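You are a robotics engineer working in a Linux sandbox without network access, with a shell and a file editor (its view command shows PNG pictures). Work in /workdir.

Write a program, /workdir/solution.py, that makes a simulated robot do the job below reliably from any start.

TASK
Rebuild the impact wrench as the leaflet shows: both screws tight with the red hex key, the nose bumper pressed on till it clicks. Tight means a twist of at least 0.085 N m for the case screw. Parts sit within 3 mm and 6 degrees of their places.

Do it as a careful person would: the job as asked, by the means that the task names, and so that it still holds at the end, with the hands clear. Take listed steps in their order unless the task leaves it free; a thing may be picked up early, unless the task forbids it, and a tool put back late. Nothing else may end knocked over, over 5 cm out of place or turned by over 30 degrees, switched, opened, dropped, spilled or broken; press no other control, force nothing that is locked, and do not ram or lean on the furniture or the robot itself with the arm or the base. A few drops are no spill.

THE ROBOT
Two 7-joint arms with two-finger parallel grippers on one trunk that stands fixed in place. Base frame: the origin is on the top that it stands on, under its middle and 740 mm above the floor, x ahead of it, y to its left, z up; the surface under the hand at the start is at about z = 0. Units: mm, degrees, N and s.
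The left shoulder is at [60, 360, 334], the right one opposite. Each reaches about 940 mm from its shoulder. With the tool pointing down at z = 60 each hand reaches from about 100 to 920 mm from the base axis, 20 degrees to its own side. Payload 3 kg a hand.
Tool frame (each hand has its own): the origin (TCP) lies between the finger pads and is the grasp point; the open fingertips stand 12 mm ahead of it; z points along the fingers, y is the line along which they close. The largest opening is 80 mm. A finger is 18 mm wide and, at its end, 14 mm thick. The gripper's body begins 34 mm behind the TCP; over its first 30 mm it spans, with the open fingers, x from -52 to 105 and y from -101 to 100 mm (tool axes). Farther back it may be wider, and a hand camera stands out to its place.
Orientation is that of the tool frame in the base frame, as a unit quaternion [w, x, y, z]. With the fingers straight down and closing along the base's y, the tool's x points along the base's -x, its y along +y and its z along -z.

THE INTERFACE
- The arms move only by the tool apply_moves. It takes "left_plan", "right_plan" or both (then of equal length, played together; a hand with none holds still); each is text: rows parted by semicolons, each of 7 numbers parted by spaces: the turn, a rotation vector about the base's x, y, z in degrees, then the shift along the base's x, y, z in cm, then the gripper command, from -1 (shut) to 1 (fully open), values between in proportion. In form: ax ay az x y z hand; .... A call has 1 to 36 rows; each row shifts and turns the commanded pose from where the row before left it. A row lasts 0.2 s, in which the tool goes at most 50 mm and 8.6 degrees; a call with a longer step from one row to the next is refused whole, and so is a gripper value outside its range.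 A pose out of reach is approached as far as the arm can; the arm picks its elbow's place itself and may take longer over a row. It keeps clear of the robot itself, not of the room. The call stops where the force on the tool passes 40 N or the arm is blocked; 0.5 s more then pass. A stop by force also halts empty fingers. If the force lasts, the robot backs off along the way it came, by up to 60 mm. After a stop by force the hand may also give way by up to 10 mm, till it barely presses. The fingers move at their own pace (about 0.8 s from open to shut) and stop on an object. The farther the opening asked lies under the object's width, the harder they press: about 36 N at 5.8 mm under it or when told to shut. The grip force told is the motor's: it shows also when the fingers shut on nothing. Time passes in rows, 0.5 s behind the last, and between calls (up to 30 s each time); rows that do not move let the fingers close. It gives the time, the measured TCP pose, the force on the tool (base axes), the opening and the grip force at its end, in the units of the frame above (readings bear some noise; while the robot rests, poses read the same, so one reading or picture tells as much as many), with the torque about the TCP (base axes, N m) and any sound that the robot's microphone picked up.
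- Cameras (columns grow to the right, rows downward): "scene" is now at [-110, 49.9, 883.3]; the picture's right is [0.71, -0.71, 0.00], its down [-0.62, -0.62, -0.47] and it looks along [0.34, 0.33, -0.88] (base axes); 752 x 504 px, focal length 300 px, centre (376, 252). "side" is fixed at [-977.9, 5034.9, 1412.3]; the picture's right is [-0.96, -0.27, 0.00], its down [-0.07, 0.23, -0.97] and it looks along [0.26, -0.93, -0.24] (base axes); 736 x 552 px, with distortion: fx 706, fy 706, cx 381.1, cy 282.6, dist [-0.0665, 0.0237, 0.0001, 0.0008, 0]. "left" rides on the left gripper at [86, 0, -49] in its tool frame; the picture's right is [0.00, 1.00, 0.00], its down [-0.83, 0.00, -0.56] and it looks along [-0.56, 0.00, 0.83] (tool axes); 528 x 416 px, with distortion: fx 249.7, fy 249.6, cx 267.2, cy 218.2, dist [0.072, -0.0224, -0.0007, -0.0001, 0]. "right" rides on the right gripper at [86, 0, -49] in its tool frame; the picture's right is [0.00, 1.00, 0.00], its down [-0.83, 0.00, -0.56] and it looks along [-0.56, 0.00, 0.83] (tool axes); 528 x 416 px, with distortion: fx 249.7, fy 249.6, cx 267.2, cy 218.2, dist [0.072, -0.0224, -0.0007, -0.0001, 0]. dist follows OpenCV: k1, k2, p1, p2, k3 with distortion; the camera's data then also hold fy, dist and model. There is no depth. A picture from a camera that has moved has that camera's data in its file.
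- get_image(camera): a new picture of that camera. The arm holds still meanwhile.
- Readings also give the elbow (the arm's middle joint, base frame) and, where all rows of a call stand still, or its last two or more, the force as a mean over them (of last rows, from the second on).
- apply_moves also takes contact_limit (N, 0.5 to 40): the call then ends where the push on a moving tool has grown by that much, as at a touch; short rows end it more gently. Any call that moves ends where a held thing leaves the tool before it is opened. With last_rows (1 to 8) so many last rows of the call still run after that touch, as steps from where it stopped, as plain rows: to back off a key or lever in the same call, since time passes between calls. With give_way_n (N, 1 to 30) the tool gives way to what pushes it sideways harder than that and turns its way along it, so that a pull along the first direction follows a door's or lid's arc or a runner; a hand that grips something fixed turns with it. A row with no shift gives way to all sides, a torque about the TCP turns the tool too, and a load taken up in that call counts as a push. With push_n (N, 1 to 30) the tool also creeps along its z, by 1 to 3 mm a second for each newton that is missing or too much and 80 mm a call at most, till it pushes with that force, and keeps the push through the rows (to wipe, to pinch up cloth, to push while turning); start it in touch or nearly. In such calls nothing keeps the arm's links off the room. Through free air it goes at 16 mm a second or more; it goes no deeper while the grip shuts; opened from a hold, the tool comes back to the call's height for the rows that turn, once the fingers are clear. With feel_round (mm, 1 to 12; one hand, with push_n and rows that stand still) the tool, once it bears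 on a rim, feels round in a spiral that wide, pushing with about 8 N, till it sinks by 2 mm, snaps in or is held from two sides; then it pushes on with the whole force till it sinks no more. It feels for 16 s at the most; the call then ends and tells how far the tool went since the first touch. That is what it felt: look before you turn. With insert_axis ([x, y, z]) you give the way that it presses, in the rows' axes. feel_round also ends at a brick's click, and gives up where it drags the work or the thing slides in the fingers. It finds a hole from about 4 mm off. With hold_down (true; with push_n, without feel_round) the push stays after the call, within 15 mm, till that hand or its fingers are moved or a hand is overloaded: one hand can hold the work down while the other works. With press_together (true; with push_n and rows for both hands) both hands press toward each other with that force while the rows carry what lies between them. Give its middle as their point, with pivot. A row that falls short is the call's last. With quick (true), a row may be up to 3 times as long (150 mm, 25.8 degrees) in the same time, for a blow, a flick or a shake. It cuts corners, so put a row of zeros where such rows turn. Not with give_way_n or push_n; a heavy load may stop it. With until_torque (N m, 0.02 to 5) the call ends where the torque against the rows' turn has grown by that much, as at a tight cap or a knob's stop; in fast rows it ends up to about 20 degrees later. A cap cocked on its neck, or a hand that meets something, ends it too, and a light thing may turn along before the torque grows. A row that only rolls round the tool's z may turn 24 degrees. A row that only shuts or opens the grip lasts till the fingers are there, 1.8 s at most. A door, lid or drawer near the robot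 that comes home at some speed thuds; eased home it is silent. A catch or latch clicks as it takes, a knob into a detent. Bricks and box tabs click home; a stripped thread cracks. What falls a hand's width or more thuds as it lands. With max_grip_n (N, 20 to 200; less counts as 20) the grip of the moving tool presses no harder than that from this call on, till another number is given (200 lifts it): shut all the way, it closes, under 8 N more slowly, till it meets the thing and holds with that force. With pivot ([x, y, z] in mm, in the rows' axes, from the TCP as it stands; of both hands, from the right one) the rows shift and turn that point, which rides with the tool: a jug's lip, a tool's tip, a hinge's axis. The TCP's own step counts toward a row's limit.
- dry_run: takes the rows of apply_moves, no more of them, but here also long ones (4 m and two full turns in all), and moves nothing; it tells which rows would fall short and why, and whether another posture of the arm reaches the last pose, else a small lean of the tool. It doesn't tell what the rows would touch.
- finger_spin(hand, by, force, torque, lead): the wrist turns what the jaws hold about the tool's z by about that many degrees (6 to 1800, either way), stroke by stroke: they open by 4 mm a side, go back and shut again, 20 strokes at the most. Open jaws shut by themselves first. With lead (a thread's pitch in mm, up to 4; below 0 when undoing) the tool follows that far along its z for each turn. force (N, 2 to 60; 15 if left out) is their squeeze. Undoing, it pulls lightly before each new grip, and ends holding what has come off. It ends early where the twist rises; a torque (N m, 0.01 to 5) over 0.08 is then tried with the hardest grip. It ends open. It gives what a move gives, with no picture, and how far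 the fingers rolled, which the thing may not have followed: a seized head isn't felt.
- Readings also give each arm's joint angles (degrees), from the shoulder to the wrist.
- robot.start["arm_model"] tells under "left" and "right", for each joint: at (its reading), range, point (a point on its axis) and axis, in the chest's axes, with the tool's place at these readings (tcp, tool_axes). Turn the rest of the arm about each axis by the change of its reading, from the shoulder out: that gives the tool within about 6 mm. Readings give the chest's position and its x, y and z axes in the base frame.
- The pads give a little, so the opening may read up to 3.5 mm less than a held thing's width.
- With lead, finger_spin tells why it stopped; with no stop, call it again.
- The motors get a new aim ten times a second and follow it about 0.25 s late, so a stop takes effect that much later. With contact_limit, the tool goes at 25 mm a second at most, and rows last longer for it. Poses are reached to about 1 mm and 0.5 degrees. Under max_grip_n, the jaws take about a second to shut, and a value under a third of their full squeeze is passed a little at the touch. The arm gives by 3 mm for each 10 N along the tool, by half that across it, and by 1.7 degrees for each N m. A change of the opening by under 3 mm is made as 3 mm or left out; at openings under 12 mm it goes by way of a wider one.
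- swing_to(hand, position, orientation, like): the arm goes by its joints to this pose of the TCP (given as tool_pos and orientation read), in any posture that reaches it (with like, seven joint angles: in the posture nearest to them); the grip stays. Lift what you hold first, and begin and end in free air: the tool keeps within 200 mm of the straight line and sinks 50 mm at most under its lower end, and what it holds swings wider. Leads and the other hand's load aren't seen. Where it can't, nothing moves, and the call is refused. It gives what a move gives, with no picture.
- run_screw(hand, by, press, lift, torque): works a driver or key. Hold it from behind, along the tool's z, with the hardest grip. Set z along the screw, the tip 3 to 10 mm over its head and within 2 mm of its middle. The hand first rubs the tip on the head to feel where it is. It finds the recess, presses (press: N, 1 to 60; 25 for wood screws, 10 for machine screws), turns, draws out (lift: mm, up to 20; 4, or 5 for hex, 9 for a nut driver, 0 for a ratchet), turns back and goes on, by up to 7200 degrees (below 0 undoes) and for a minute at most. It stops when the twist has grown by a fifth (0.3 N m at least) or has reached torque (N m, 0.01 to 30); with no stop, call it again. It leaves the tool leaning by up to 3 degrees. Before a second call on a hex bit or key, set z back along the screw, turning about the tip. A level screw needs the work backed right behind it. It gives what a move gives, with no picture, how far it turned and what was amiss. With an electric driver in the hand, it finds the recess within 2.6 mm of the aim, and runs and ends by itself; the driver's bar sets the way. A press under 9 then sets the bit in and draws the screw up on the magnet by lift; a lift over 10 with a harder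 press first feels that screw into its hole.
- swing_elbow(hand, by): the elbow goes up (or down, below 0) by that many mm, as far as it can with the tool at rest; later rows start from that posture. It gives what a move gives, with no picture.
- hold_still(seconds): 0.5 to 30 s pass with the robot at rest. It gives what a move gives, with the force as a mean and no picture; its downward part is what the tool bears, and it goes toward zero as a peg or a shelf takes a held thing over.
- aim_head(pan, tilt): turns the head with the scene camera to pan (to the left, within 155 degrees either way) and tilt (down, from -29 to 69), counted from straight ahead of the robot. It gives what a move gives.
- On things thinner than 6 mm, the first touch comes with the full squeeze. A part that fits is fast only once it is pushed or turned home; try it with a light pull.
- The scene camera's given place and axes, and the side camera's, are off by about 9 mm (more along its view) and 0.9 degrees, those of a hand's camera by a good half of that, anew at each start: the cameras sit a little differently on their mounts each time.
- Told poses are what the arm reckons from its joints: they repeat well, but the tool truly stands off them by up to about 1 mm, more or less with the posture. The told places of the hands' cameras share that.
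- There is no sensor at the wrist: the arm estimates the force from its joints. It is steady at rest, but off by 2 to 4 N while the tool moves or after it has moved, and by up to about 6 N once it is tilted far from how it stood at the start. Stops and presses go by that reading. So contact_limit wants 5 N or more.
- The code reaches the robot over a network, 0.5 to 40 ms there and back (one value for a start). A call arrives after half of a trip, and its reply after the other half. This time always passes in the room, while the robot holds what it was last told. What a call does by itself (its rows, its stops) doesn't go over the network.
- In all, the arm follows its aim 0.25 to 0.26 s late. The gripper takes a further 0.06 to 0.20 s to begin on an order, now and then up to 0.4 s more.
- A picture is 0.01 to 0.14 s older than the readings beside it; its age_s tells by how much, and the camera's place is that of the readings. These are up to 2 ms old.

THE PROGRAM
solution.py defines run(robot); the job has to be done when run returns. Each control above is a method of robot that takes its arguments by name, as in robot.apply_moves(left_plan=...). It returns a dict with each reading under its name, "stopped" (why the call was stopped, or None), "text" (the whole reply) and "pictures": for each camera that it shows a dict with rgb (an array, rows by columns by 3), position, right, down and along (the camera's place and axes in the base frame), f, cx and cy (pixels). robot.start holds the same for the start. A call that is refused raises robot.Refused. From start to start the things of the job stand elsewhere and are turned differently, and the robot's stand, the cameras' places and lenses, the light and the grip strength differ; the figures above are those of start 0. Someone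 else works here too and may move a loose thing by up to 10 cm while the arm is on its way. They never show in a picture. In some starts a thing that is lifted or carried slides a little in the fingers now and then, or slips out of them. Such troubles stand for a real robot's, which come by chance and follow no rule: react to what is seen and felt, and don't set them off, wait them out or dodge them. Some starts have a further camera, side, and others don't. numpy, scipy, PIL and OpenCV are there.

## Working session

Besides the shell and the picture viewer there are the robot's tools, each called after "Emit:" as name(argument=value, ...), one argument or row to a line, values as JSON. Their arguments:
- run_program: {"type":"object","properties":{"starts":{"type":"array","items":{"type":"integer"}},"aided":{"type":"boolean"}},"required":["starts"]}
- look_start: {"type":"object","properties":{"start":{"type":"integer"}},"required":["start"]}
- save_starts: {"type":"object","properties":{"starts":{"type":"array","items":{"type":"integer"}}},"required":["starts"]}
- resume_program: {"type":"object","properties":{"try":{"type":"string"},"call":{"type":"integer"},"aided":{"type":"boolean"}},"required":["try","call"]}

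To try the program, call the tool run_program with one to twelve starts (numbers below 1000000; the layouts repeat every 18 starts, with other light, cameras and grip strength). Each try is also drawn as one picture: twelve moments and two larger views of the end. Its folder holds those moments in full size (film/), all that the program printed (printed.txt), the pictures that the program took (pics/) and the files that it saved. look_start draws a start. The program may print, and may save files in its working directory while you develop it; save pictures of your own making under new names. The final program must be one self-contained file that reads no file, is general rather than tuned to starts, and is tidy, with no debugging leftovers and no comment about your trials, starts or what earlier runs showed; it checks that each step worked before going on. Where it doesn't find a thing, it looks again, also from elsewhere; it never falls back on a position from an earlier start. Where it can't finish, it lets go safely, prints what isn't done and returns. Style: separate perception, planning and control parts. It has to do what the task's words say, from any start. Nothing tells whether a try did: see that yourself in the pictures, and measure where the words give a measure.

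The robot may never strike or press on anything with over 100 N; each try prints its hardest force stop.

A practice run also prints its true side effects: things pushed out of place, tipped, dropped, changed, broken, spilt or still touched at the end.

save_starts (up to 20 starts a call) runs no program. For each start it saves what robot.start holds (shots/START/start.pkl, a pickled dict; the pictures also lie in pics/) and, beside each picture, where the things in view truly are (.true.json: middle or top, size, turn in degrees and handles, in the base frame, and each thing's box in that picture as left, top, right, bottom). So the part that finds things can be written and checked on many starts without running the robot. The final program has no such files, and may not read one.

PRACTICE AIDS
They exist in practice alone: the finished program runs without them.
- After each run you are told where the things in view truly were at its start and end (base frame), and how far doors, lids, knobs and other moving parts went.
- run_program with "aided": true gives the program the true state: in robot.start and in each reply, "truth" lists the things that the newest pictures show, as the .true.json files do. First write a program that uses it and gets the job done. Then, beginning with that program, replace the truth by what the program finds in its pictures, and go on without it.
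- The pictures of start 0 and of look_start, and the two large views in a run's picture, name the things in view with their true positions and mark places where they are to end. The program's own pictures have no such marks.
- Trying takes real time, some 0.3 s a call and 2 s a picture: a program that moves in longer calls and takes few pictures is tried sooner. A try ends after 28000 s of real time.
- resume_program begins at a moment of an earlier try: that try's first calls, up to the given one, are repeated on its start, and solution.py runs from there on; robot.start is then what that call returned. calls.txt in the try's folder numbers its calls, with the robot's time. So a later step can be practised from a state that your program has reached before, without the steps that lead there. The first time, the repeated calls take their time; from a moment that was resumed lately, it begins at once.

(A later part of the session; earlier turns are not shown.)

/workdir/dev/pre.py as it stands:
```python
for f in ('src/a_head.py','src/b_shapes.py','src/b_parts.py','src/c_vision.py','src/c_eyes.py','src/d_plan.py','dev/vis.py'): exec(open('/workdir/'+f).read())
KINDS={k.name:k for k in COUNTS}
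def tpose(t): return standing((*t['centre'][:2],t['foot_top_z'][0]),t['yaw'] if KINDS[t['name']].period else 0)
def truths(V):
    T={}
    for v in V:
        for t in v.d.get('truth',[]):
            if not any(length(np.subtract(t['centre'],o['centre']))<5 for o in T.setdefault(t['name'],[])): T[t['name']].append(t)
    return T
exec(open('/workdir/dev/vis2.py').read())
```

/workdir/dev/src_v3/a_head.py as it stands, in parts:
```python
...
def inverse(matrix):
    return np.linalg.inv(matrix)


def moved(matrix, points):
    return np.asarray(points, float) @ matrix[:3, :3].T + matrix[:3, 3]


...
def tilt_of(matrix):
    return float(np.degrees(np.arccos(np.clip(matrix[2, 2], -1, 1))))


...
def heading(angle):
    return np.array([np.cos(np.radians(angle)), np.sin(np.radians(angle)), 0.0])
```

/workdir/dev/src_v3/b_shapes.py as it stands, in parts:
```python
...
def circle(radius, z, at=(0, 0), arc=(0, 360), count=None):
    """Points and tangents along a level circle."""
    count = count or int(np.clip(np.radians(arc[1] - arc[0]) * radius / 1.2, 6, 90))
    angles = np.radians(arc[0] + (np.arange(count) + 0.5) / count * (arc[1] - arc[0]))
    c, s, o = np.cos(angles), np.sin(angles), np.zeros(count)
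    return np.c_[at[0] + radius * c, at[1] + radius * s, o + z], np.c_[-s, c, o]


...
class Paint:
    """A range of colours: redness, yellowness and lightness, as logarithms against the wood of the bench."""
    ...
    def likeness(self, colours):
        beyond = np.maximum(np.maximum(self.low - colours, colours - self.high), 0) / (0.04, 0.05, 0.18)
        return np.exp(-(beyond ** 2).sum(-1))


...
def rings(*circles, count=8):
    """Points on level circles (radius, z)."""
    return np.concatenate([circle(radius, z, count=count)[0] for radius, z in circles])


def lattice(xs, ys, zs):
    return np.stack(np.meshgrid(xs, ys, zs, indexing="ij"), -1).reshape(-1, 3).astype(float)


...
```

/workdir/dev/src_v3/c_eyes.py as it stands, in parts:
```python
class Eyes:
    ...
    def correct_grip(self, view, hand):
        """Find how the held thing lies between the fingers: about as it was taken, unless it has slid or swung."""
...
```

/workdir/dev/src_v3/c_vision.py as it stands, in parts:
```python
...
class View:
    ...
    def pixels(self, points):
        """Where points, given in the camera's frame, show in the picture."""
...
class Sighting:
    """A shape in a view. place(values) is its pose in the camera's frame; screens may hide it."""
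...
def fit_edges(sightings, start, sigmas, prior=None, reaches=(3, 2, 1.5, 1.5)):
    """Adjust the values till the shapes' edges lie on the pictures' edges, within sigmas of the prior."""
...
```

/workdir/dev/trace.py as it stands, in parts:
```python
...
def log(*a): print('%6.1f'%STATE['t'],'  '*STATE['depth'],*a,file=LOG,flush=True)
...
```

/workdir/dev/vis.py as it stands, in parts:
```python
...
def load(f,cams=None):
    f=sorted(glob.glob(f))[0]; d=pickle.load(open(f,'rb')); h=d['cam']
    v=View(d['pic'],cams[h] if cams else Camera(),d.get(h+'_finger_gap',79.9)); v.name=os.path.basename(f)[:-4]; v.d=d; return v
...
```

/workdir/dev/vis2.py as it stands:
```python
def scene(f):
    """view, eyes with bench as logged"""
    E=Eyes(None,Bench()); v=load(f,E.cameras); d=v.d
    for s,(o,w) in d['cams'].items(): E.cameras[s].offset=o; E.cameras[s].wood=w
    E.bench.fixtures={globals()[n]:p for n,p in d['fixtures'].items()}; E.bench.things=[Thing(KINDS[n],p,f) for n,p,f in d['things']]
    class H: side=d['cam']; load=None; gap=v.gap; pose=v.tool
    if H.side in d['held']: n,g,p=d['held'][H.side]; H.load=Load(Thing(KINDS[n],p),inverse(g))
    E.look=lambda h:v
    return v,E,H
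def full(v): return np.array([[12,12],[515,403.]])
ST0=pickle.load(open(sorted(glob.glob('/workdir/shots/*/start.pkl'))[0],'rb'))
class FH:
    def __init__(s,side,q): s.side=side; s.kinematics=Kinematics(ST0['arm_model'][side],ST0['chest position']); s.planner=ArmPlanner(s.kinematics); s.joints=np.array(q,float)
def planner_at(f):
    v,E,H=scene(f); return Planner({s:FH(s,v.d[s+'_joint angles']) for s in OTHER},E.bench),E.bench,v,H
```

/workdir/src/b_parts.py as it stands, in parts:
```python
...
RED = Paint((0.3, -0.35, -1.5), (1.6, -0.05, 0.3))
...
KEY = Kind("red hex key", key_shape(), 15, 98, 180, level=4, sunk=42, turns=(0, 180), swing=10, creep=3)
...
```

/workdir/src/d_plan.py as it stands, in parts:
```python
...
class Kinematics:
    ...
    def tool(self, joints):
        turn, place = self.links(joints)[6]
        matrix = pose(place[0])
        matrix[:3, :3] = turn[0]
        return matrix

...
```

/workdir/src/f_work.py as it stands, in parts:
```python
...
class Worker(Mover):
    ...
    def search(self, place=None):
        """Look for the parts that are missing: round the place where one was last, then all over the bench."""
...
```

View /workdir/m.png

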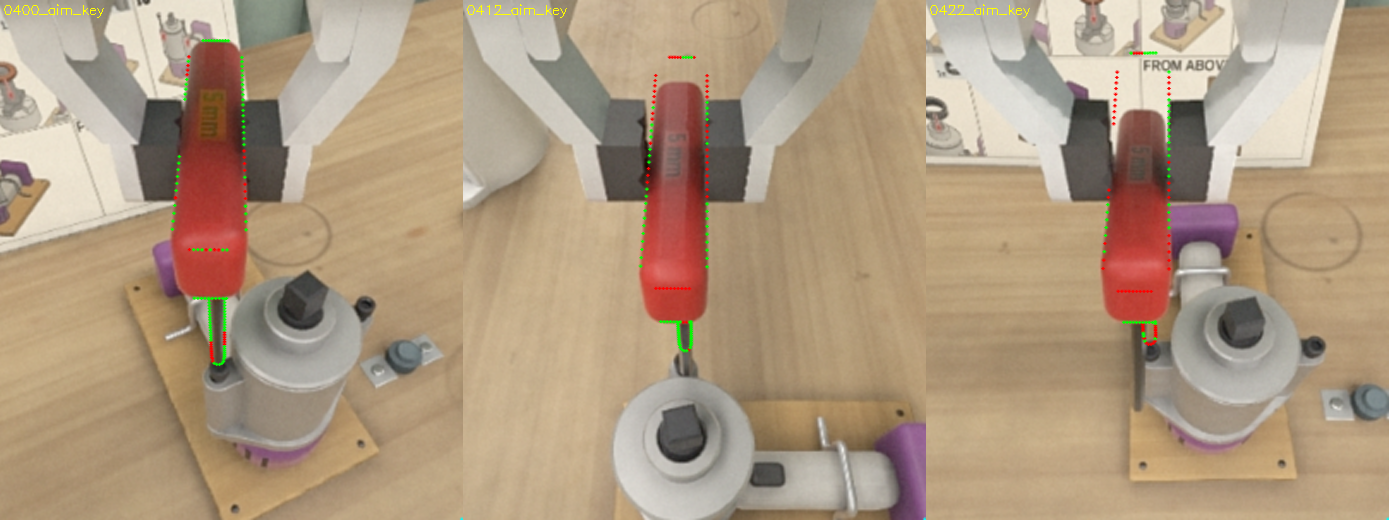

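```bash
cd /workdir; cat > dev/rs.py <<'EOF'
import glob,re,sys,collections
rows=[]
for f in sorted(glob.glob('/workdir/runs/*/log.txt')):
    run=f.split('/')[3]
    if run[:3]<sys.argv[1]: continue
    miss=None; last=None; t0=0; out=[]
    for l in open(f):
        m=re.search(r'MISS key (\w) ([\d.]+) tool (\S+) (\S+)',l)
        if m: miss=float(m[2]); t0=float(l.split()[0])
        if '> tighten' in l: out.append('|')
        m=re.search(r'run_s (\w) <(\S+) (\S+) (\S+) y(\S+) t(\S+)>.*turned: (\S+)(.*)',l)
        if m:
            why=m[8]; w='T' if 'twist' in why else 'NR' if 'no recess' in why else 'LEFT' if 'left its' in why else 'SLID' if 'slid off' in why else 'NT' if 'no touch' in why else '' if not why.strip() else why[:30]
            out.append('%s/%s%s/t%.0f'%('%.1f'%miss if miss is not None else '-',m[7],w,float(m[6])))
    if out: print(run[4:],' '.join(out)[:330])
EOF
python3 dev/rs.py 026
```

```text
start38 | -/0.0NR/t0 -/371.0/t2 -/71.0/t2 -/609.0/t3 -/292.0T/t3 | -/654.0/t1 -/93.0SLID/t2 -/655.0/t1 -/0.0NR/t2 -/314.0T/t2
start41 | | | | | |
start45 | | | | | |
start49 | | | | | |
start51 | | | | | |
start41 |
start44 | |
start45 |
start46 |
start44 | 2.2/654.0/t0 1.2/181.0/t0 2.2/0.0NR/t0 5.4/311.0/t0 1.4/0.0NR/t0 1.3/5.0T/t0 | 1.2/481.0/t0 0.1/441.0/t1 0.3/52.0T/t2
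start46 | 0.6/183.0 | stopped: the work gives way/t1 1.4/393.0/t2 0.5/394.0/t2 1.8/383.0/t3 1.3/4.0T/t3 | 0.8/0.0NR/t2 1.4/852.0/t6 0.6/141.0/t6 3.1/121.0/t6 2.8/0.0NR/t3 0.4/232.0T/t6
start54 | 2.8/504.0/t1 2.2/704.0/t2 2.2/343.0T/t1 | 4.4/21.0SLID/t7 2.7/0.0SLID/t6 2.7/21.0T/t5
start55 | 6.0/27.0T/t2 | 4.2/52.0SLID/t41 2.7/4.0T/t3
start56 | 2.0/481.0/t2 1.7/312.0/t1 2.5/197.0T/t1 | 1.6/353.0/t0 1.7/101.0/t0 1.6/384.0/t1 1.3/207.0T/t2
start57 | 1.1/0.0NR/t2 0.8/209.0LEFT/t4 4.0/552.0/t0 7.1/0.0SLID/t1 15.9/0.0NT/t8 14.0/0.0NT/t8 16.1/0.0NT/t8 13.7/0.0NT/t7 14.6/0.0NT/t8 17.9/0.0NT/t8 14.4/0.0NT/t7 5.3/37.0SLID/t18 | | | |
start58 | 1.4/411.0/t1 2.9/441.0/t1 1.0/632.0/t0 2.6/168.0T/t2 | 2.2/0.0NR/t1 0.3/472.0/t2 1.8/714.0/t3 0.5/65.0T/t2
start60 | 2.5/0.0NR/t2 0.4/684.0/t2 1.6/332.0/t1 0.5/302.0/t0 1.0/19.0T/t1 | 1.1/0.0NR/t1 3.0/434.0/t3 1.0/605.0/t4 0.8/293.0/t4 1.1/114.0T/t5
```

```bash
cd /workdir; cat > dev/t41.py <<'EOF'
exec(open('/workdir/dev/pre.py').read())
fs=sorted(glob.glob('/workdir/runs/03[01]*/*aim_key.pkl')+glob.glob('/workdir/runs/026*/*aim_key.pkl'))
print(len(fs))
ims=[]
for f in fs[::len(fs)//12][:12]:
    v,E,H=scene(f)
    c=v.colours
    L=RED.likeness(c)
    im=np.concatenate([v.rgb[150:410,200:330,::-1],np.dstack([L[150:410,200:330]*255]*3),np.dstack([np.clip(c[150:410,200:330,0]*250+50,0,255)]*3)],1).astype(np.uint8)[::-1]
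    ims.append(im)
M=np.concatenate([np.concatenate(ims[i:i+4],1) for i in (0,4,8)],0); cv2.imwrite('/workdir/m.png',M)
EOF
python3 dev/t41.py
```

```text
163
```

View /workdir/m.png

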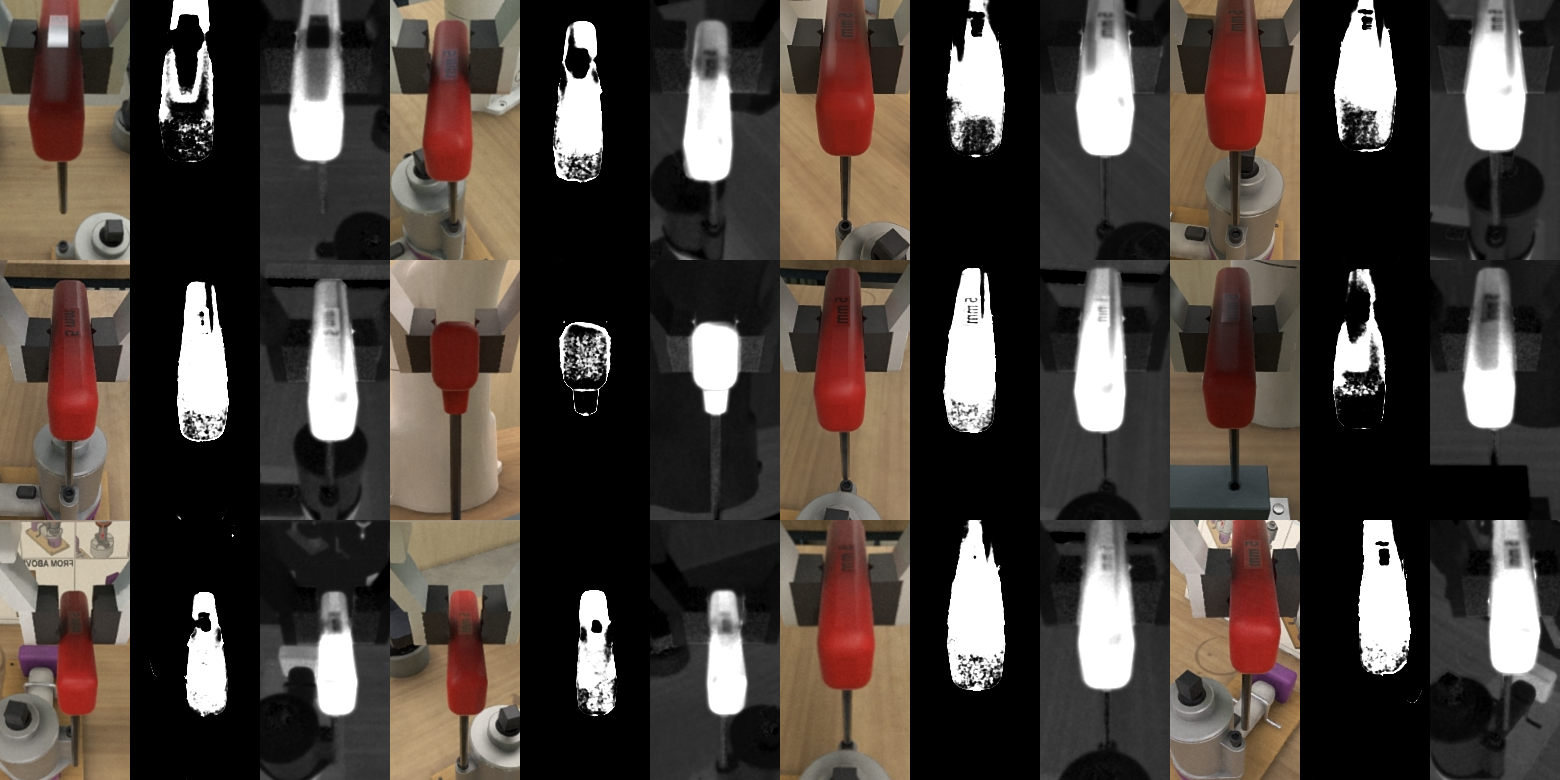

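```bash
cd /workdir; cat > dev/t42.py <<'EOF'
exec(open('/workdir/dev/pre.py').read())
from scipy.optimize import least_squares
RED2=Paint((0.3,-0.35,-3),(4,0.05,0.5))
def handle_points(r=2.5):
    ball=r*np.r_[rings(*[(np.cos(a),np.sin(a)) for a in np.radians([-60,-30,0,30,60])],count=12),[(0,0,1),(0,0,-1)]]
    c=lattice([-38.5+r,38.5-r],[-7.5+r,7.5-r],[100+r,115-r])
    return np.r_[(c[:,None]+ball).reshape(-1,3),rings((4.5,88))]
PTS=handle_points()
def fit_outline(view,paint,points,place,start,sigmas):
    labels,_=ndimage.label(ndimage.binary_opening(paint.likeness(view.colours)>0.5,iterations=2))
    hull=cv2.convexHull(view.pixels(moved(place(start),points)).astype(np.int32))
    under=labels[cv2.fillConvexPoly(np.zeros(labels.shape,np.uint8),hull,1)>0]
    px=np.argwhere(np.isin(labels,under[under>0]))[:,::-1]
    ways=heading(np.arange(0,360,15.))[:2] if 0 else circle(1,0,count=24)[0][:,:2].T
    seen=(px@ways).max(0)
    f=lambda v: np.r_[(view.pixels(moved(place(v),points))@ways).max(0)-seen,(v-start)/sigmas]
    r=least_squares(f,start,loss='soft_l1',diff_step=None)
    return r.x,np.abs(r.fun[:24]).mean()
fs=sorted(glob.glob('/workdir/runs/03[01]*/*aim_key.pkl')+glob.glob('/workdir/runs/026*/*aim_key.pkl'))
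E0=[];E1=[];E2=[]
for f in fs:
    v,E,H=scene(f); load_=H.load
    t=[t for t in v.d['truth'] if t['name']=='red hex key']
    if not t: continue
    t=t[0]
    place=lambda values: inverse(v.camera)@v.tool@load_.place(values)
    x,res=fit_outline(v,RED2,PTS,place,np.zeros(6),np.array((2,1,5,3,10,2.)))
    def err(x):
        w=v.tool@load_.place(x); e=moved(w,(0,0,58))-t['centre']; return np.r_[v.tool[:3,:3].T@e,tilt_of(w)-t['tilt']]
    s=Sighting(v,KEY.shape,place,v.screens)
    fit=fit_edges([s],x,(1,.6,1,1,1,1.))
    old=E.correct_grip(v,H); w=v.tool@inverse(H.load.grip); eo=v.tool[:3,:3].T@(moved(w,(0,0,58))-t['centre'])
    E0.append(eo);E1.append(err(x));E2.append(err(fit.values))
    if len(sys.argv)>1 and (abs(err(fit.values)[0])>1.8): print(f[14:],'res%.1f m%.2f'%(res,fit.match),eo,err(x),err(fit.values))
for e in (E0,E1,E2): e=np.array(e); print(np.median(e,0),np.percentile(np.abs(e-np.median(e,0)),[50,90,98],axis=0).round(1).tolist())
EOF
python3 dev/t42.py v | cut -c1-170
```

```text
030_start44/0360_aim_key.pkl res0.9 m0.51 [0.06 0.46 0.12] [-8.13  1.31  4.85  3.16] [-7.45  0.16  4.89  3.44]
030_start44/0362_aim_key.pkl res1.2 m0.32 [1.15 0.67 0.29] [-12.7    2.24   7.05   3.68] [-11.83   2.95   7.65   3.71]
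030_start44/0366_aim_key.pkl res0.6 m0.58 [ 0.9   0.8  -1.07] [-5.43  0.28  3.87  1.82] [-5.47  0.6   4.    2.37]
030_start44/0368_aim_key.pkl res0.8 m0.21 [ 0.36  0.6  -0.97] [-7.48  1.73  4.61  1.35] [-6.62  2.1   4.76  1.83]
030_start44/0372_aim_key.pkl res1.1 m0.48 [ 0.01 -0.16 -0.79] [-5.55 -1.05  4.5   1.41] [-5.77 -0.41  4.56  2.15]
030_start44/0374_aim_key.pkl res0.8 m0.56 [-0.85  0.38 -1.58] [-5.98  0.25  3.84 -0.28] [-6.24  0.31  3.84  0.63]
030_start44/0378_aim_key.pkl res0.7 m0.39 [-1.06 -0.01 -0.31] [-8.25  0.61  5.08  2.22] [-8.14  0.13  4.91  2.3 ]
030_start44/0380_aim_key.pkl res0.8 m0.41 [ 0.64 -0.59 -0.07] [-7.82 -0.18  5.17  1.96] [-7.72 -0.48  5.26  1.96]
030_start44/0384_aim_key.pkl res1.4 m0.49 [ 0.82  0.32 -1.58] [-5.97  0.51  4.28  0.96] [-5.79 -0.34  4.29  1.17]
030_start44/0386_aim_key.pkl res1.5 m0.50 [ 0.13  0.49 -1.46] [-6.84  0.76  4.59  0.43] [-6.72 -0.25  4.37  0.55]
030_start44/0390_aim_key.pkl res0.7 m0.39 [-0.83 -0.44 -0.86] [-8.27 -0.44  4.09  1.77] [-8.07 -0.24  4.27  2.01]
030_start44/0392_aim_key.pkl res0.8 m0.40 [ 0.66 -0.79 -0.35] [-7.84 -0.3   4.83  2.22] [-7.83 -0.72  5.05  2.42]
030_start44/0401_aim_key.pkl res1.0 m0.45 [-1.9   1.09 -2.33] [-8.96  2.54  4.91  2.87] [-8.69  3.11  4.09  4.32]
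030_start44/0403_aim_key.pkl res1.2 m0.57 [ 1.47  0.4  -0.71] [-4.6   0.22  3.43 -0.96] [-5.6   0.02  3.05  0.68]
030_start44/0407_aim_key.pkl res1.0 m0.53 [ 2.21  1.55 -0.91] [-6.49  1.56  4.15  2.04] [-6.54  1.16  3.7   2.72]
030_start44/0409_aim_key.pkl res1.3 m0.49 [ 1.42  1.19 -1.25] [-6.12  1.68  3.56  3.45] [-5.74  2.91  2.48  4.35]
030_start44/0413_aim_key.pkl res1.1 m0.51 [ 0.81  1.16 -0.43] [-9.5   1.13  5.48  4.9 ] [-9.55  0.6   4.95  5.69]
030_start44/0415_aim_key.pkl res1.0 m0.48 [ 0.45  1.05 -1.22] [-7.43  1.6   4.25  2.29] [-7.19  2.89  3.79  3.35]
030_start44/0423_aim_key.pkl res1.3 m0.35 [-0.56  0.73 -0.6 ] [-7.03  1.99  3.04  1.04] [-7.35  3.08  2.42  1.83]
030_start44/0425_aim_key.pkl res1.5 m0.36 [-0.39  0.87 -0.52] [-5.26  2.48  2.33  1.33] [-5.92  3.28  1.88  1.87]
030_start46/0438_aim_key.pkl res1.3 m0.38 [-1.07 -0.42 -1.45] [ 2.01  0.61 18.75 15.05] [ 3.05  0.24 19.48 15.23]
030_start46/0440_aim_key.pkl res1.3 m0.36 [-1.08 -0.46 -1.42] [ 2.64  0.54 18.93 14.22] [ 3.77  0.22 19.64 14.43]
030_start46/0469_aim_key.pkl res1.8 m0.32 [-0.45 -0.73  0.45] [-2.03  4.77  7.44  6.24] [-1.99  3.98  7.94  4.95]
030_start46/0473_aim_key.pkl res0.8 m0.50 [0.95 0.59 0.73] [-5.58  1.29  4.21 -1.48] [-4.98  0.53  4.13 -2.2 ]
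030_start46/0475_aim_key.pkl res0.8 m0.47 [ 0.93 -0.04 -0.02] [-5.93  0.87  3.8   1.16] [-5.7  -0.13  3.53  1.25]
030_start46/0479_aim_key.pkl res1.6 m0.40 [-0.25 -0.37  0.44] [-7.57  2.41  5.7   2.74] [-6.88  2.51  5.62  2.34]
030_start46/0481_aim_key.pkl res1.9 m0.64 [ 0.26 -0.23  0.26] [-6.41  0.32  5.22 -1.67] [-5.79 -0.11  5.34 -1.34]
030_start46/0485_aim_key.pkl res1.9 m0.65 [-0.22  0.12 -0.25] [-5.97  0.34  4.28 -0.07] [-5.19  0.26  4.26  0.37]
030_start46/0487_aim_key.pkl res2.2 m0.61 [-0.49 -0.9  -0.31] [-6.26 -1.26  4.29 -0.23] [-5.21 -0.8   4.3  -0.39]
030_start46/0491_aim_key.pkl res2.0 m0.37 [-0.06  0.03  0.03] [-4.92  2.3   4.33  1.53] [-4.54  2.86  4.47  1.61]
030_start46/0493_aim_key.pkl res2.0 m0.36 [ 0.28 -0.76  0.42] [-5.43  1.63  4.63  1.19] [-5.06  2.09  4.7   1.18]
030_start46/0508_aim_key.pkl res0.8 m0.52 [ 0.4  -0.28  0.01] [-6.71 -0.3   3.82 -1.39] [-5.7  -0.19  2.86 -1.36]
030_start46/0510_aim_key.pkl res0.7 m0.47 [ 1.18 -0.52  0.37] [-6.54 -0.45  4.39  0.89] [-5.6  -0.48  3.62  1.33]
030_start46/0514_aim_key.pkl res1.6 m0.73 [-0.33 -0.18  1.19] [-3.24  0.96  3.44  0.31] [-2.34 -0.18  1.62 -0.38]
030_start46/0516_aim_key.pkl res1.5 m0.33 [-0.37 -0.26  0.65] [-5.97  2.77  4.19  2.04] [-5.55  3.45  4.09  2.48]
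030_start46/0520_aim_key.pkl res2.1 m0.42 [ 0.85 -0.    0.55] [-5.04  0.28  4.11  0.26] [-4.95  0.19  4.55  0.65]
030_start46/0522_aim_key.pkl res2.2 m0.36 [ 2.11 -0.31  0.09] [-4.86 -1.47  3.86  2.2 ] [-4.85 -0.75  3.94  1.19]
030_start46/0526_aim_key.pkl res2.2 m0.40 [ 1.02 -0.21  0.29] [-4.2  -0.62  3.45 -0.5 ] [-4.36 -0.46  3.38 -0.51]
030_start46/0528_aim_key.pkl res2.2 m0.44 [ 1.09 -0.59  0.64] [-5.16  0.33  4.41 -0.08] [-4.75 -0.25  4.65  0.  ]
030_start46/0532_aim_key.pkl res1.1 m0.66 [ 0.88 -0.06  0.01] [-5.13  0.52  2.78 -2.13] [-4.29 -0.16  2.36 -1.96]
030_start46/0534_aim_key.pkl res1.0 m0.33 [ 1.17 -0.55  0.84] [-7.66  1.08  4.77  2.44] [-6.91  0.21  4.84  2.26]
030_start46/0542_aim_key.pkl res2.0 m0.30 [ 0.46 -1.03  0.61] [-8.1   2.22  5.21  2.57] [-8.83  2.29  3.65  3.19]
030_start46/0544_aim_key.pkl res2.6 m0.44 [ 0.61 -0.44  0.66] [-11.72   0.28   7.58   1.55] [-10.78  -0.64   6.42   0.7 ]
030_start46/0570_aim_key.pkl res2.0 m0.70 [ 0.83 -1.02 -0.1 ] [-4.91  0.46  2.21  0.45] [-5.1  -1.02  1.75  0.25]
030_start46/0572_aim_key.pkl res2.4 m0.25 [ 1.45 -0.74  0.09] [-5.2   1.48  3.3   2.16] [-5.63  2.28  2.87  2.6 ]
031_start54/0847_aim_key.pkl res0.7 m0.55 [ 0.38 -0.51  0.26] [-5.37 -1.43  3.3   3.26] [-4.66 -0.31  2.91  3.43]
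031_start54/0849_aim_key.pkl res0.8 m0.51 [ 0.75 -0.3  -0.98] [-7.12 -2.8   2.94  3.13] [-6.62 -3.35  2.62  4.08]
031_start54/0853_aim_key.pkl res0.8 m0.44 [ 1.14  0.55 -0.2 ] [-8.62 -1.57  5.52  3.94] [-8.85 -1.96  4.83  5.26]
031_start54/0855_aim_key.pkl res0.8 m0.47 [ 0.94  0.39 -0.06] [-9.64 -1.54  6.02  3.51] [-9.5  -2.13  5.32  4.85]
031_start54/0860_aim_key.pkl res1.2 m0.43 [ 0.39  0.03 -0.8 ] [-10.49  -3.63   5.6    6.63] [-10.25  -2.62   4.58   6.95]
031_start54/0862_aim_key.pkl res1.1 m0.48 [-0.11 -0.49 -0.48] [-10.53  -4.01   5.63   4.94] [-10.67  -3.03   4.8    5.41]
031_start54/0871_aim_key.pkl res0.9 m0.37 [ 0.3  -0.66 -0.28] [-9.96 -2.73  5.45  3.34] [-9.62 -3.15  4.72  4.73]
031_start54/0873_aim_key.pkl res0.8 m0.62 [ 0.72 -0.43 -0.44] [-7.64 -0.46  4.38  2.39] [-6.82 -0.01  3.43  2.87]
031_start54/0878_aim_key.pkl res0.6 m0.55 [-0.09  0.17 -0.31] [-9.07 -0.86  4.78  4.92] [-8.31  0.62  3.97  5.68]
031_start54/0880_aim_key.pkl res0.7 m0.55 [ 0.01 -0.16  0.58] [-8.7  -0.84  5.57  3.11] [-7.96  0.24  4.76  3.66]
031_start54/0884_aim_key.pkl res0.8 m0.50 [ 2.49  1.66 -0.62] [-8.4  -1.08  4.67  0.16] [-7.69 -0.65  4.14  0.88]
031_start54/0886_aim_key.pkl res0.8 m0.50 [ 1.15  2.15 -0.89] [-9.79 -1.15  4.36  5.5 ] [-9.28 -0.62  3.94  6.03]
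031_start54/0890_aim_key.pkl res1.2 m0.59 [ 0.58  1.33 -0.22] [-5.93  0.66  4.06  0.12] [-5.21  0.02  2.7   0.89]
031_start54/0892_aim_key.pkl res1.2 m0.51 [ 0.91  0.13 -0.11] [-5.66  0.68  4.06  2.03] [-5.29 -0.16  2.94  2.7 ]
031_start54/0901_aim_key.pkl res0.9 m0.49 [ 0.36  0.09 -0.36] [-6.99 -1.87  3.87  3.17] [-6.47 -1.93  2.98  3.75]
031_start54/0903_aim_key.pkl res1.0 m0.47 [ 0.4  -0.47 -0.32] [-6.42  0.01  3.67  2.09] [-6.34  0.08  2.88  2.33]
031_start55/0769_aim_key.pkl res1.0 m0.77 [-6.46  0.55 -1.49] [-6.57 -0.44  1.05  3.23] [-7.36  0.52  0.64  4.02]
031_start55/0797_aim_key.pkl res1.7 m0.41 [-0.31 -0.02 -0.94] [4.81 1.3  6.24 7.56] [5.4  0.34 6.63 7.45]
031_start55/0799_aim_key.pkl res1.8 m0.42 [ 0.6   0.47 -1.13] [3.82 1.87 6.27 7.38] [3.64 0.7  6.73 6.67]
031_start55/0808_aim_key.pkl res2.3 m0.45 [ 1.6  -0.03 -1.17] [ 3.61 -0.35  5.98  7.63] [ 3.93 -0.04  6.84  7.71]
031_start55/0810_aim_key.pkl res2.6 m0.36 [ 0.77  0.18 -0.87] [ 7.04 -3.59  4.03  8.05] [ 8.   -3.39  3.51  7.51]
031_start55/0814_aim_key.pkl res2.2 m0.39 [ 1.74  0.87 -0.62] [10.12 -2.9   3.57  7.67] [11.18 -3.44  3.36  7.63]
031_start55/0816_aim_key.pkl res2.2 m0.21 [ 1.03 -0.35 -1.4 ] [ 9.03 -4.    3.66 10.14] [ 8.84 -3.4   3.03  9.93]
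031_start55/0825_aim_key.pkl res2.0 m0.30 [ 0.66 -0.1  -1.43] [4.57 1.25 6.08 9.31] [4.5  0.34 5.81 9.15]
031_start55/0827_aim_key.pkl res2.1 m0.36 [ 0.82 -0.3  -1.31] [3.8  0.39 7.39 8.94] [ 3.68 -0.18  8.03  8.17]
031_start55/0858_aim_key.pkl res1.8 m0.16 [-0.2   0.05 -0.02] [ 3.76 -4.86  0.31  3.16] [ 4.35 -4.54  0.19  3.62]
031_start55/0860_aim_key.pkl res2.0 m0.17 [ 0.5   0.09 -0.3 ] [ 5.35 -5.23 -0.27  3.68] [ 5.63 -5.04 -0.21  3.75]
031_start56/0389_aim_key.pkl res1.8 m0.37 [-0.26  0.13 -0.07] [-9.7   3.14  5.55  5.37] [-9.81  2.93  4.44  6.69]
031_start56/0391_aim_key.pkl res1.6 m0.37 [0.1  0.24 0.02] [-9.6   3.38  5.57  3.86] [-9.55  2.79  4.58  4.75]
031_start56/0395_aim_key.pkl res1.3 m0.60 [ 0.82  0.1  -0.79] [-7.72  0.86  3.91  0.46] [-6.93 -0.36  2.99  0.95]
031_start56/0397_aim_key.pkl res1.3 m0.59 [ 1.15  0.46 -0.01] [-8.2   1.29  5.04  2.8 ] [-7.55 -0.06  4.24  3.23]
031_start56/0401_aim_key.pkl res1.1 m0.61 [-0.09 -0.3  -0.03] [-8.59 -0.05  4.59  1.79] [-7.49 -0.77  3.76  2.03]
031_start56/0403_aim_key.pkl res1.2 m0.59 [ 1.14  0.67 -0.61] [-8.    1.16  4.33  2.41] [-7.3   0.13  3.58  2.85]
031_start56/0412_aim_key.pkl res1.9 m0.37 [ 0.83  0.18 -0.46] [-9.06  3.56  5.68  4.31] [-9.4   3.22  4.4   5.49]
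031_start56/0414_aim_key.pkl res2.0 m0.23 [ 0.89  0.76 -0.75] [-6.05  9.93  3.64 10.01] [-5.71  9.34  4.04  9.65]
031_start56/0418_aim_key.pkl res1.4 m0.37 [ 1.52  0.43 -0.7 ] [-8.4   1.97  4.68  2.9 ] [-8.54  2.08  4.07  4.19]
031_start56/0420_aim_key.pkl res1.4 m0.44 [ 1.12  0.59 -0.49] [-7.78  1.77  4.45  2.66] [-7.5   0.93  3.62  3.13]
031_start56/0424_aim_key.pkl res1.4 m0.39 [ 1.75  0.45 -0.48] [-8.73  2.28  5.18  3.03] [-8.93  2.06  4.56  4.08]
031_start56/0426_aim_key.pkl res1.4 m0.40 [ 0.97  0.42 -0.45] [-8.01  1.8   4.56  2.84] [-7.84  2.04  3.77  3.95]
031_start56/0430_aim_key.pkl res1.4 m0.37 [ 1.51  0.05 -0.4 ] [-8.72  1.74  5.12  3.29] [-9.01  1.67  4.64  4.36]
031_start56/0432_aim_key.pkl res1.3 m0.57 [ 0.25  0.54 -1.26] [-9.15  1.    3.89  2.17] [-8.7  -0.13  3.14  2.71]
031_start56/0440_aim_key.pkl res2.1 m0.30 [-0.3   0.03 -0.86] [-10.74   1.88   4.45   3.11] [-11.23   2.14   3.85   3.36]
031_start56/0442_aim_key.pkl res3.3 m0.34 [-0.07  0.54 -0.18] [-18.47  -0.19   8.91   2.29] [-18.09  -0.43   9.45   1.74]
031_start57/0392_aim_key.pkl res1.3 m0.64 [-0.96  0.54  1.69] [-9.83  0.32  7.52  4.27] [-9.82  1.02  6.38  5.56]
031_start57/0394_aim_key.pkl res0.9 m0.64 [-0.52  0.2   1.41] [-9.06 -0.18  6.79  2.11] [-9.03  0.13  5.88  3.21]
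031_start57/0398_aim_key.pkl res0.9 m0.64 [-0.1  -0.01  1.14] [-7.23 -0.05  5.52 -0.17] [-7.65  0.3   5.07  0.85]
031_start57/0400_aim_key.pkl res0.8 m0.67 [0.59 0.33 1.54] [-6.69  0.19  5.93  1.52] [-6.59  0.54  5.28  2.42]
031_start57/0404_aim_key.pkl res0.8 m0.64 [-4.27  1.23 -2.31] [-9.29  1.27  7.21 -3.53] [-9.62  1.06  6.8  -5.  ]
031_start57/0406_aim_key.pkl res0.8 m0.63 [-0.59  0.1   1.47] [-9.08  0.12  6.96 -1.66] [-8.99  0.05  6.28 -0.97]
031_start57/0410_aim_key.pkl res0.7 m0.72 [1.62 0.37 0.58] [-8.28 -0.06  7.14 -0.63] [-8.14  0.47  6.61 -0.7 ]
031_start57/0412_aim_key.pkl res0.7 m0.67 [-4.74  0.46 -2.01] [-9.51  0.28  7.46 -5.19] [-9.28  0.52  6.93 -6.33]
031_start57/0416_aim_key.pkl res1.3 m0.44 [-14.56  -3.05  -4.4 ] [-8.55 -2.86  9.11 -3.14] [-9.28 -3.36  7.88 -3.48]
031_start57/0418_aim_key.pkl res1.0 m0.46 [-15.24  -3.21  -4.67] [-7.2  -3.34  7.81 -3.  ] [-7.73 -3.81  6.85 -4.05]
031_start57/0422_aim_key.pkl res1.0 m0.47 [-15.93  -3.02  -3.7 ] [-6.96 -2.68  8.08 -3.72] [-7.69 -2.77  7.21 -5.09]
031_start57/0424_aim_key.pkl res1.0 m0.48 [-17.22  -1.95  -4.18] [-7.54 -2.38  8.29 -3.  ] [-7.94 -2.34  7.31 -4.06]
031_start57/0428_aim_key.pkl res1.0 m0.48 [-14.84  -2.28  -4.62] [-6.61 -2.7   7.71 -3.38] [-7.19 -2.85  6.83 -4.53]
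031_start57/0430_aim_key.pkl res1.1 m0.48 [-15.11  -1.29  -4.4 ] [-7.12 -1.74  7.95 -3.05] [-7.96 -1.86  7.   -4.2 ]
031_start57/0434_aim_key.pkl res1.1 m0.48 [-12.94  -1.48  -3.2 ] [-7.21 -1.82  8.93 -3.92] [-8.02 -1.88  7.97 -5.1 ]
031_start57/0436_aim_key.pkl res1.2 m0.43 [-12.96  -1.18  -4.13] [-7.05 -1.37  8.35 -3.19] [-6.05 -1.56  8.29 -2.73]
031_start57/0440_aim_key.pkl res1.1 m0.46 [-13.91  -2.22  -4.11] [-6.46 -2.57  8.2  -2.91] [-7.48 -2.69  7.37 -4.22]
031_start57/0442_aim_key.pkl res1.0 m0.48 [-15.03  -1.77  -4.51] [-7.73 -2.07  8.61 -3.72] [-8.64 -2.26  7.74 -5.08]
031_start57/0446_aim_key.pkl res1.1 m0.49 [-15.11  -2.    -3.76] [-7.31 -1.97  8.48 -3.74] [-8.12 -2.53  7.58 -5.02]
031_start57/0448_aim_key.pkl res1.1 m0.50 [-16.08  -1.57  -3.28] [-8.12 -1.57  9.08 -3.92] [-9.06 -2.02  8.07 -5.15]
031_start57/0452_aim_key.pkl res1.1 m0.47 [-15.3   -1.22  -3.  ] [-7.68 -1.18  8.82 -4.05] [-8.66 -1.79  7.85 -5.07]
031_start57/0454_aim_key.pkl res1.1 m0.48 [-14.39  -1.18  -4.38] [-7.16 -1.52  8.21 -3.  ] [-8.08 -1.65  7.28 -4.36]
031_start57/0459_aim_key.pkl res1.0 m0.48 [-13.85  -1.22  -4.55] [-6.99 -1.54  8.06 -3.62] [-7.85 -1.57  7.11 -4.98]
031_start57/0461_aim_key.pkl res1.1 m0.52 [0.15 0.02 3.2 ] [-6.03 -0.97  7.92 -3.4 ] [-7.1  -1.77  7.15 -4.83]
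031_start57/0466_aim_key.pkl res0.7 m0.65 [ 0.52 -0.35  2.82] [-8.66 -0.66  7.95 -3.87] [-8.06 -0.21  7.44 -4.24]
031_start57/0468_aim_key.pkl res0.8 m0.64 [0.37 0.1  2.62] [-9.02  0.09  7.95 -3.82] [-8.42  0.24  7.42 -4.3 ]
031_start57/0477_aim_key.pkl res0.8 m0.63 [2.17 0.21 2.5 ] [-4.84  0.21  6.37 -1.36] [-5.17  0.49  5.63 -2.25]
031_start57/0480_aim_key.pkl res0.9 m0.69 [ 1.91 -0.33  3.41] [-7.63 -0.54  9.12 -2.66] [-7.86  0.12  8.92 -3.79]
031_start57/0482_aim_key.pkl res0.6 m0.69 [ 1.67 -0.13  2.99] [-6.3   0.62  7.29 -1.75] [-6.65  0.15  7.   -2.79]
031_start57/0494_aim_key.pkl res0.7 m0.69 [ 0.23 -0.23  5.22] [-7.25  0.48  8.45 -2.72] [-7.2  -0.07  7.99 -3.69]
031_start57/0496_aim_key.pkl res1.0 m0.67 [ 1.28 -0.1   4.04] [-6.54  0.58  7.97 -2.39] [-7.11  0.06  7.9  -3.53]
031_start58/0366_aim_key.pkl res1.0 m0.58 [-0.7  -0.28 -0.02] [-10.72  -1.93   4.88   5.48] [-9.89 -0.27  4.23  5.55]
031_start58/0368_aim_key.pkl res1.1 m0.30 [-0.05  0.13 -0.57] [-15.84   2.66   6.66   6.43] [-15.57   2.52   6.29   7.36]
031_start58/0372_aim_key.pkl res1.6 m0.41 [-0.41 -0.13 -0.77] [-9.79 -3.39  4.65  5.14] [-10.2   -3.18   3.92   6.2 ]
031_start58/0374_aim_key.pkl res1.6 m0.35 [ 0.68 -0.    0.07] [-9.05 -3.2   5.23  4.18] [-8.9  -3.    5.57  4.5 ]
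031_start58/0378_aim_key.pkl res1.7 m0.31 [-0.54  0.1  -0.38] [-9.37 -2.91  5.11  5.71] [-9.14 -2.77  5.22  6.22]
031_start58/0380_aim_key.pkl res1.7 m0.32 [-0.43  0.43 -0.66] [-8.93 -2.73  5.06  2.65] [-8.83 -2.66  4.88  3.23]
031_start58/0384_aim_key.pkl res1.8 m0.32 [-1.5  -0.27 -1.12] [-8.29 -2.89  4.72  2.82] [-8.29 -2.7   4.66  3.55]
031_start58/0386_aim_key.pkl res2.0 m0.31 [-1.6   0.55 -0.35] [-8.45 -2.22  5.55  1.63] [-7.82 -2.06  5.53  1.97]
031_start58/0395_aim_key.pkl res1.2 m0.32 [-0.42  0.47  0.43] [-8.95  2.36  5.22 -0.58] [-9.1   3.29  4.58  0.85]
031_start58/0397_aim_key.pkl res1.2 m0.30 [ 0.03 -0.19  0.07] [-9.16  1.47  4.92  2.37] [-9.13  1.89  4.34  3.59]
031_start58/0401_aim_key.pkl res1.5 m0.43 [ 0.9  -0.   -0.09] [-5.75  1.63  3.88 -0.35] [-5.44  1.97  2.84  0.12]
031_start58/0403_aim_key.pkl res1.5 m0.40 [ 0.77  0.66 -0.03] [-7.98  3.44  4.95  3.41] [-7.89  3.29  3.95  4.21]
031_start58/0407_aim_key.pkl res1.9 m0.35 [-0.41  0.62 -0.47] [-10.86  -3.03   5.34   4.28] [-9.73 -2.02  5.4   3.66]
031_start58/0409_aim_key.pkl res1.7 m0.34 [-0.07  1.28 -0.61] [-10.92  -2.43   5.26   3.59] [-10.76  -1.74   4.87   3.85]
031_start58/0413_aim_key.pkl res2.1 m0.24 [ 1.35  1.3  -0.29] [ -4.5  -11.5    6.35  11.02] [ -3.5  -12.47   6.73  11.28]
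031_start58/0415_aim_key.pkl res1.9 m0.23 [-0.13  1.64 -0.77] [ -9.56 -15.4    4.97  16.92] [ -9.47 -14.48   5.34  16.62]
031_start58/0423_aim_key.pkl res1.5 m0.30 [-0.35  0.14 -0.48] [-9.    2.86  4.28  1.27] [-8.64  2.61  3.76  1.67]
031_start58/0425_aim_key.pkl res2.3 m0.34 [-0.96 -0.5   0.2 ] [-9.33  1.44  4.3   2.13] [-9.72  2.13  3.23  2.32]
031_start60/0369_aim_key.pkl res2.0 m0.65 [ 0.73 -0.1   0.07] [-7.9   0.21  5.55  3.38] [-7.28  0.88  6.14  3.08]
031_start60/0371_aim_key.pkl res2.1 m0.64 [ 0.81 -0.79 -0.21] [-8.67 -1.    5.38  1.69] [-8.64  0.27  6.02  1.44]
031_start60/0375_aim_key.pkl res1.1 m0.61 [ 0.77  0.11 -1.33] [-7.95 -0.37  3.25  0.14] [-6.83  0.73  3.28  0.25]
031_start60/0377_aim_key.pkl res1.1 m0.32 [ 0.74 -0.38 -0.48] [-10.28  -1.57   5.12   3.06] [-9.82 -1.25  5.1   3.38]
031_start60/0381_aim_key.pkl res1.5 m0.21 [ 0.   -0.55 -0.94] [-9.71 -9.84  4.28 10.02] [-9.5  -9.85  4.19 10.36]
031_start60/0383_aim_key.pkl res1.3 m0.24 [ 1.41 -0.25 -0.97] [ -8.77 -10.91   3.94  12.85] [ -8.61 -10.34   4.26  12.46]
031_start60/0387_aim_key.pkl res2.0 m0.37 [ 0.85 -0.6  -0.87] [-8.23 -3.91  4.8   1.96] [-7.25 -2.89  4.73  1.49]
031_start60/0389_aim_key.pkl res1.7 m0.32 [-0.2  -0.24 -1.27] [-11.05  -3.35   4.99   3.75] [-10.72  -3.06   4.71   3.95]
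031_start60/0393_aim_key.pkl res1.6 m0.28 [ 0.82 -0.84 -1.08] [-9.62 -3.26  5.21  2.82] [-9.64 -3.06  5.1   3.19]
031_start60/0395_aim_key.pkl res1.7 m0.28 [ 1.1  -0.66 -0.91] [-8.48 -2.15  5.58  2.65] [-7.8  -2.63  5.55  3.29]
031_start60/0404_aim_key.pkl res2.0 m0.22 [ 0.68 -1.   -0.45] [ 8.39  5.51  5.75 11.11] [ 8.61  5.33  6.35 10.87]
031_start60/0406_aim_key.pkl res1.8 m0.31 [ 0.54 -0.15  0.23] [ 8.68  6.48  6.61 12.34] [ 8.49  5.77  6.95 11.25]
031_start60/0410_aim_key.pkl res2.3 m0.29 [ 0.8  -0.31  0.6 ] [-6.49 -5.77  5.13  3.76] [-6.3  -5.23  5.5   3.31]
031_start60/0412_aim_key.pkl res2.4 m0.28 [0.65 0.67 0.23] [-7.17 -5.05  5.06  5.55] [-6.83 -5.15  5.25  5.99]
031_start60/0416_aim_key.pkl res2.1 m0.37 [ 0.12 -0.89  0.03] [-6.4  -3.03  3.77  2.72] [-5.32 -3.9   3.44  3.29]
031_start60/0418_aim_key.pkl res2.0 m0.31 [ 0.14 -0.54  0.36] [-8.59 -2.5   4.88  3.17] [-8.4  -3.05  5.11  3.27]
031_start60/0422_aim_key.pkl res2.3 m0.37 [-0.06 -0.17  1.21] [-5.66 -3.63  4.65  5.35] [-5.23 -3.12  4.53  4.63]
031_start60/0424_aim_key.pkl res2.2 m0.33 [-0.41 -0.26  0.69] [-5.55 -3.34  4.24  3.37] [-4.54 -3.12  4.47  3.03]
031_start60/0428_aim_key.pkl res2.2 m0.33 [ 0.   -0.86  0.78] [-6.23 -4.18  4.65  3.91] [-6.19 -3.64  4.6   3.37]
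031_start60/0430_aim_key.pkl res2.4 m0.33 [-0.26 -0.41 -0.11] [-5.77 -3.06  3.52  3.11] [-4.91 -2.98  3.64  2.82]
031_start60/0438_aim_key.pkl res2.1 m0.52 [0.24 0.11 0.21] [-6.04 -0.92  3.91 -0.11] [-5.19  0.63  4.48 -1.57]
031_start60/0440_aim_key.pkl res1.2 m0.12 [ 0.69 -0.8   0.04] [10.01  4.71  6.23 13.  ] [ 9.8   4.73  6.07 12.99]
[ 0.3  -0.1  -0.35] [[0.6, 0.4, 0.6], [5.0, 1.4, 3.3], [15.6, 2.2, 4.3]]
[-7.25 -0.05  5.04  2.29] [[1.5, 1.6, 1.0, 2.0], [8.5, 4.1, 3.3, 6.2], [15.9, 9.9, 4.6, 10.7]]
[-7.3  -0.13  4.7   2.72] [[1.7, 1.7, 1.1, 2.0], [8.7, 3.8, 3.2, 7.7], [15.9, 9.7, 4.7, 10.1]]
```

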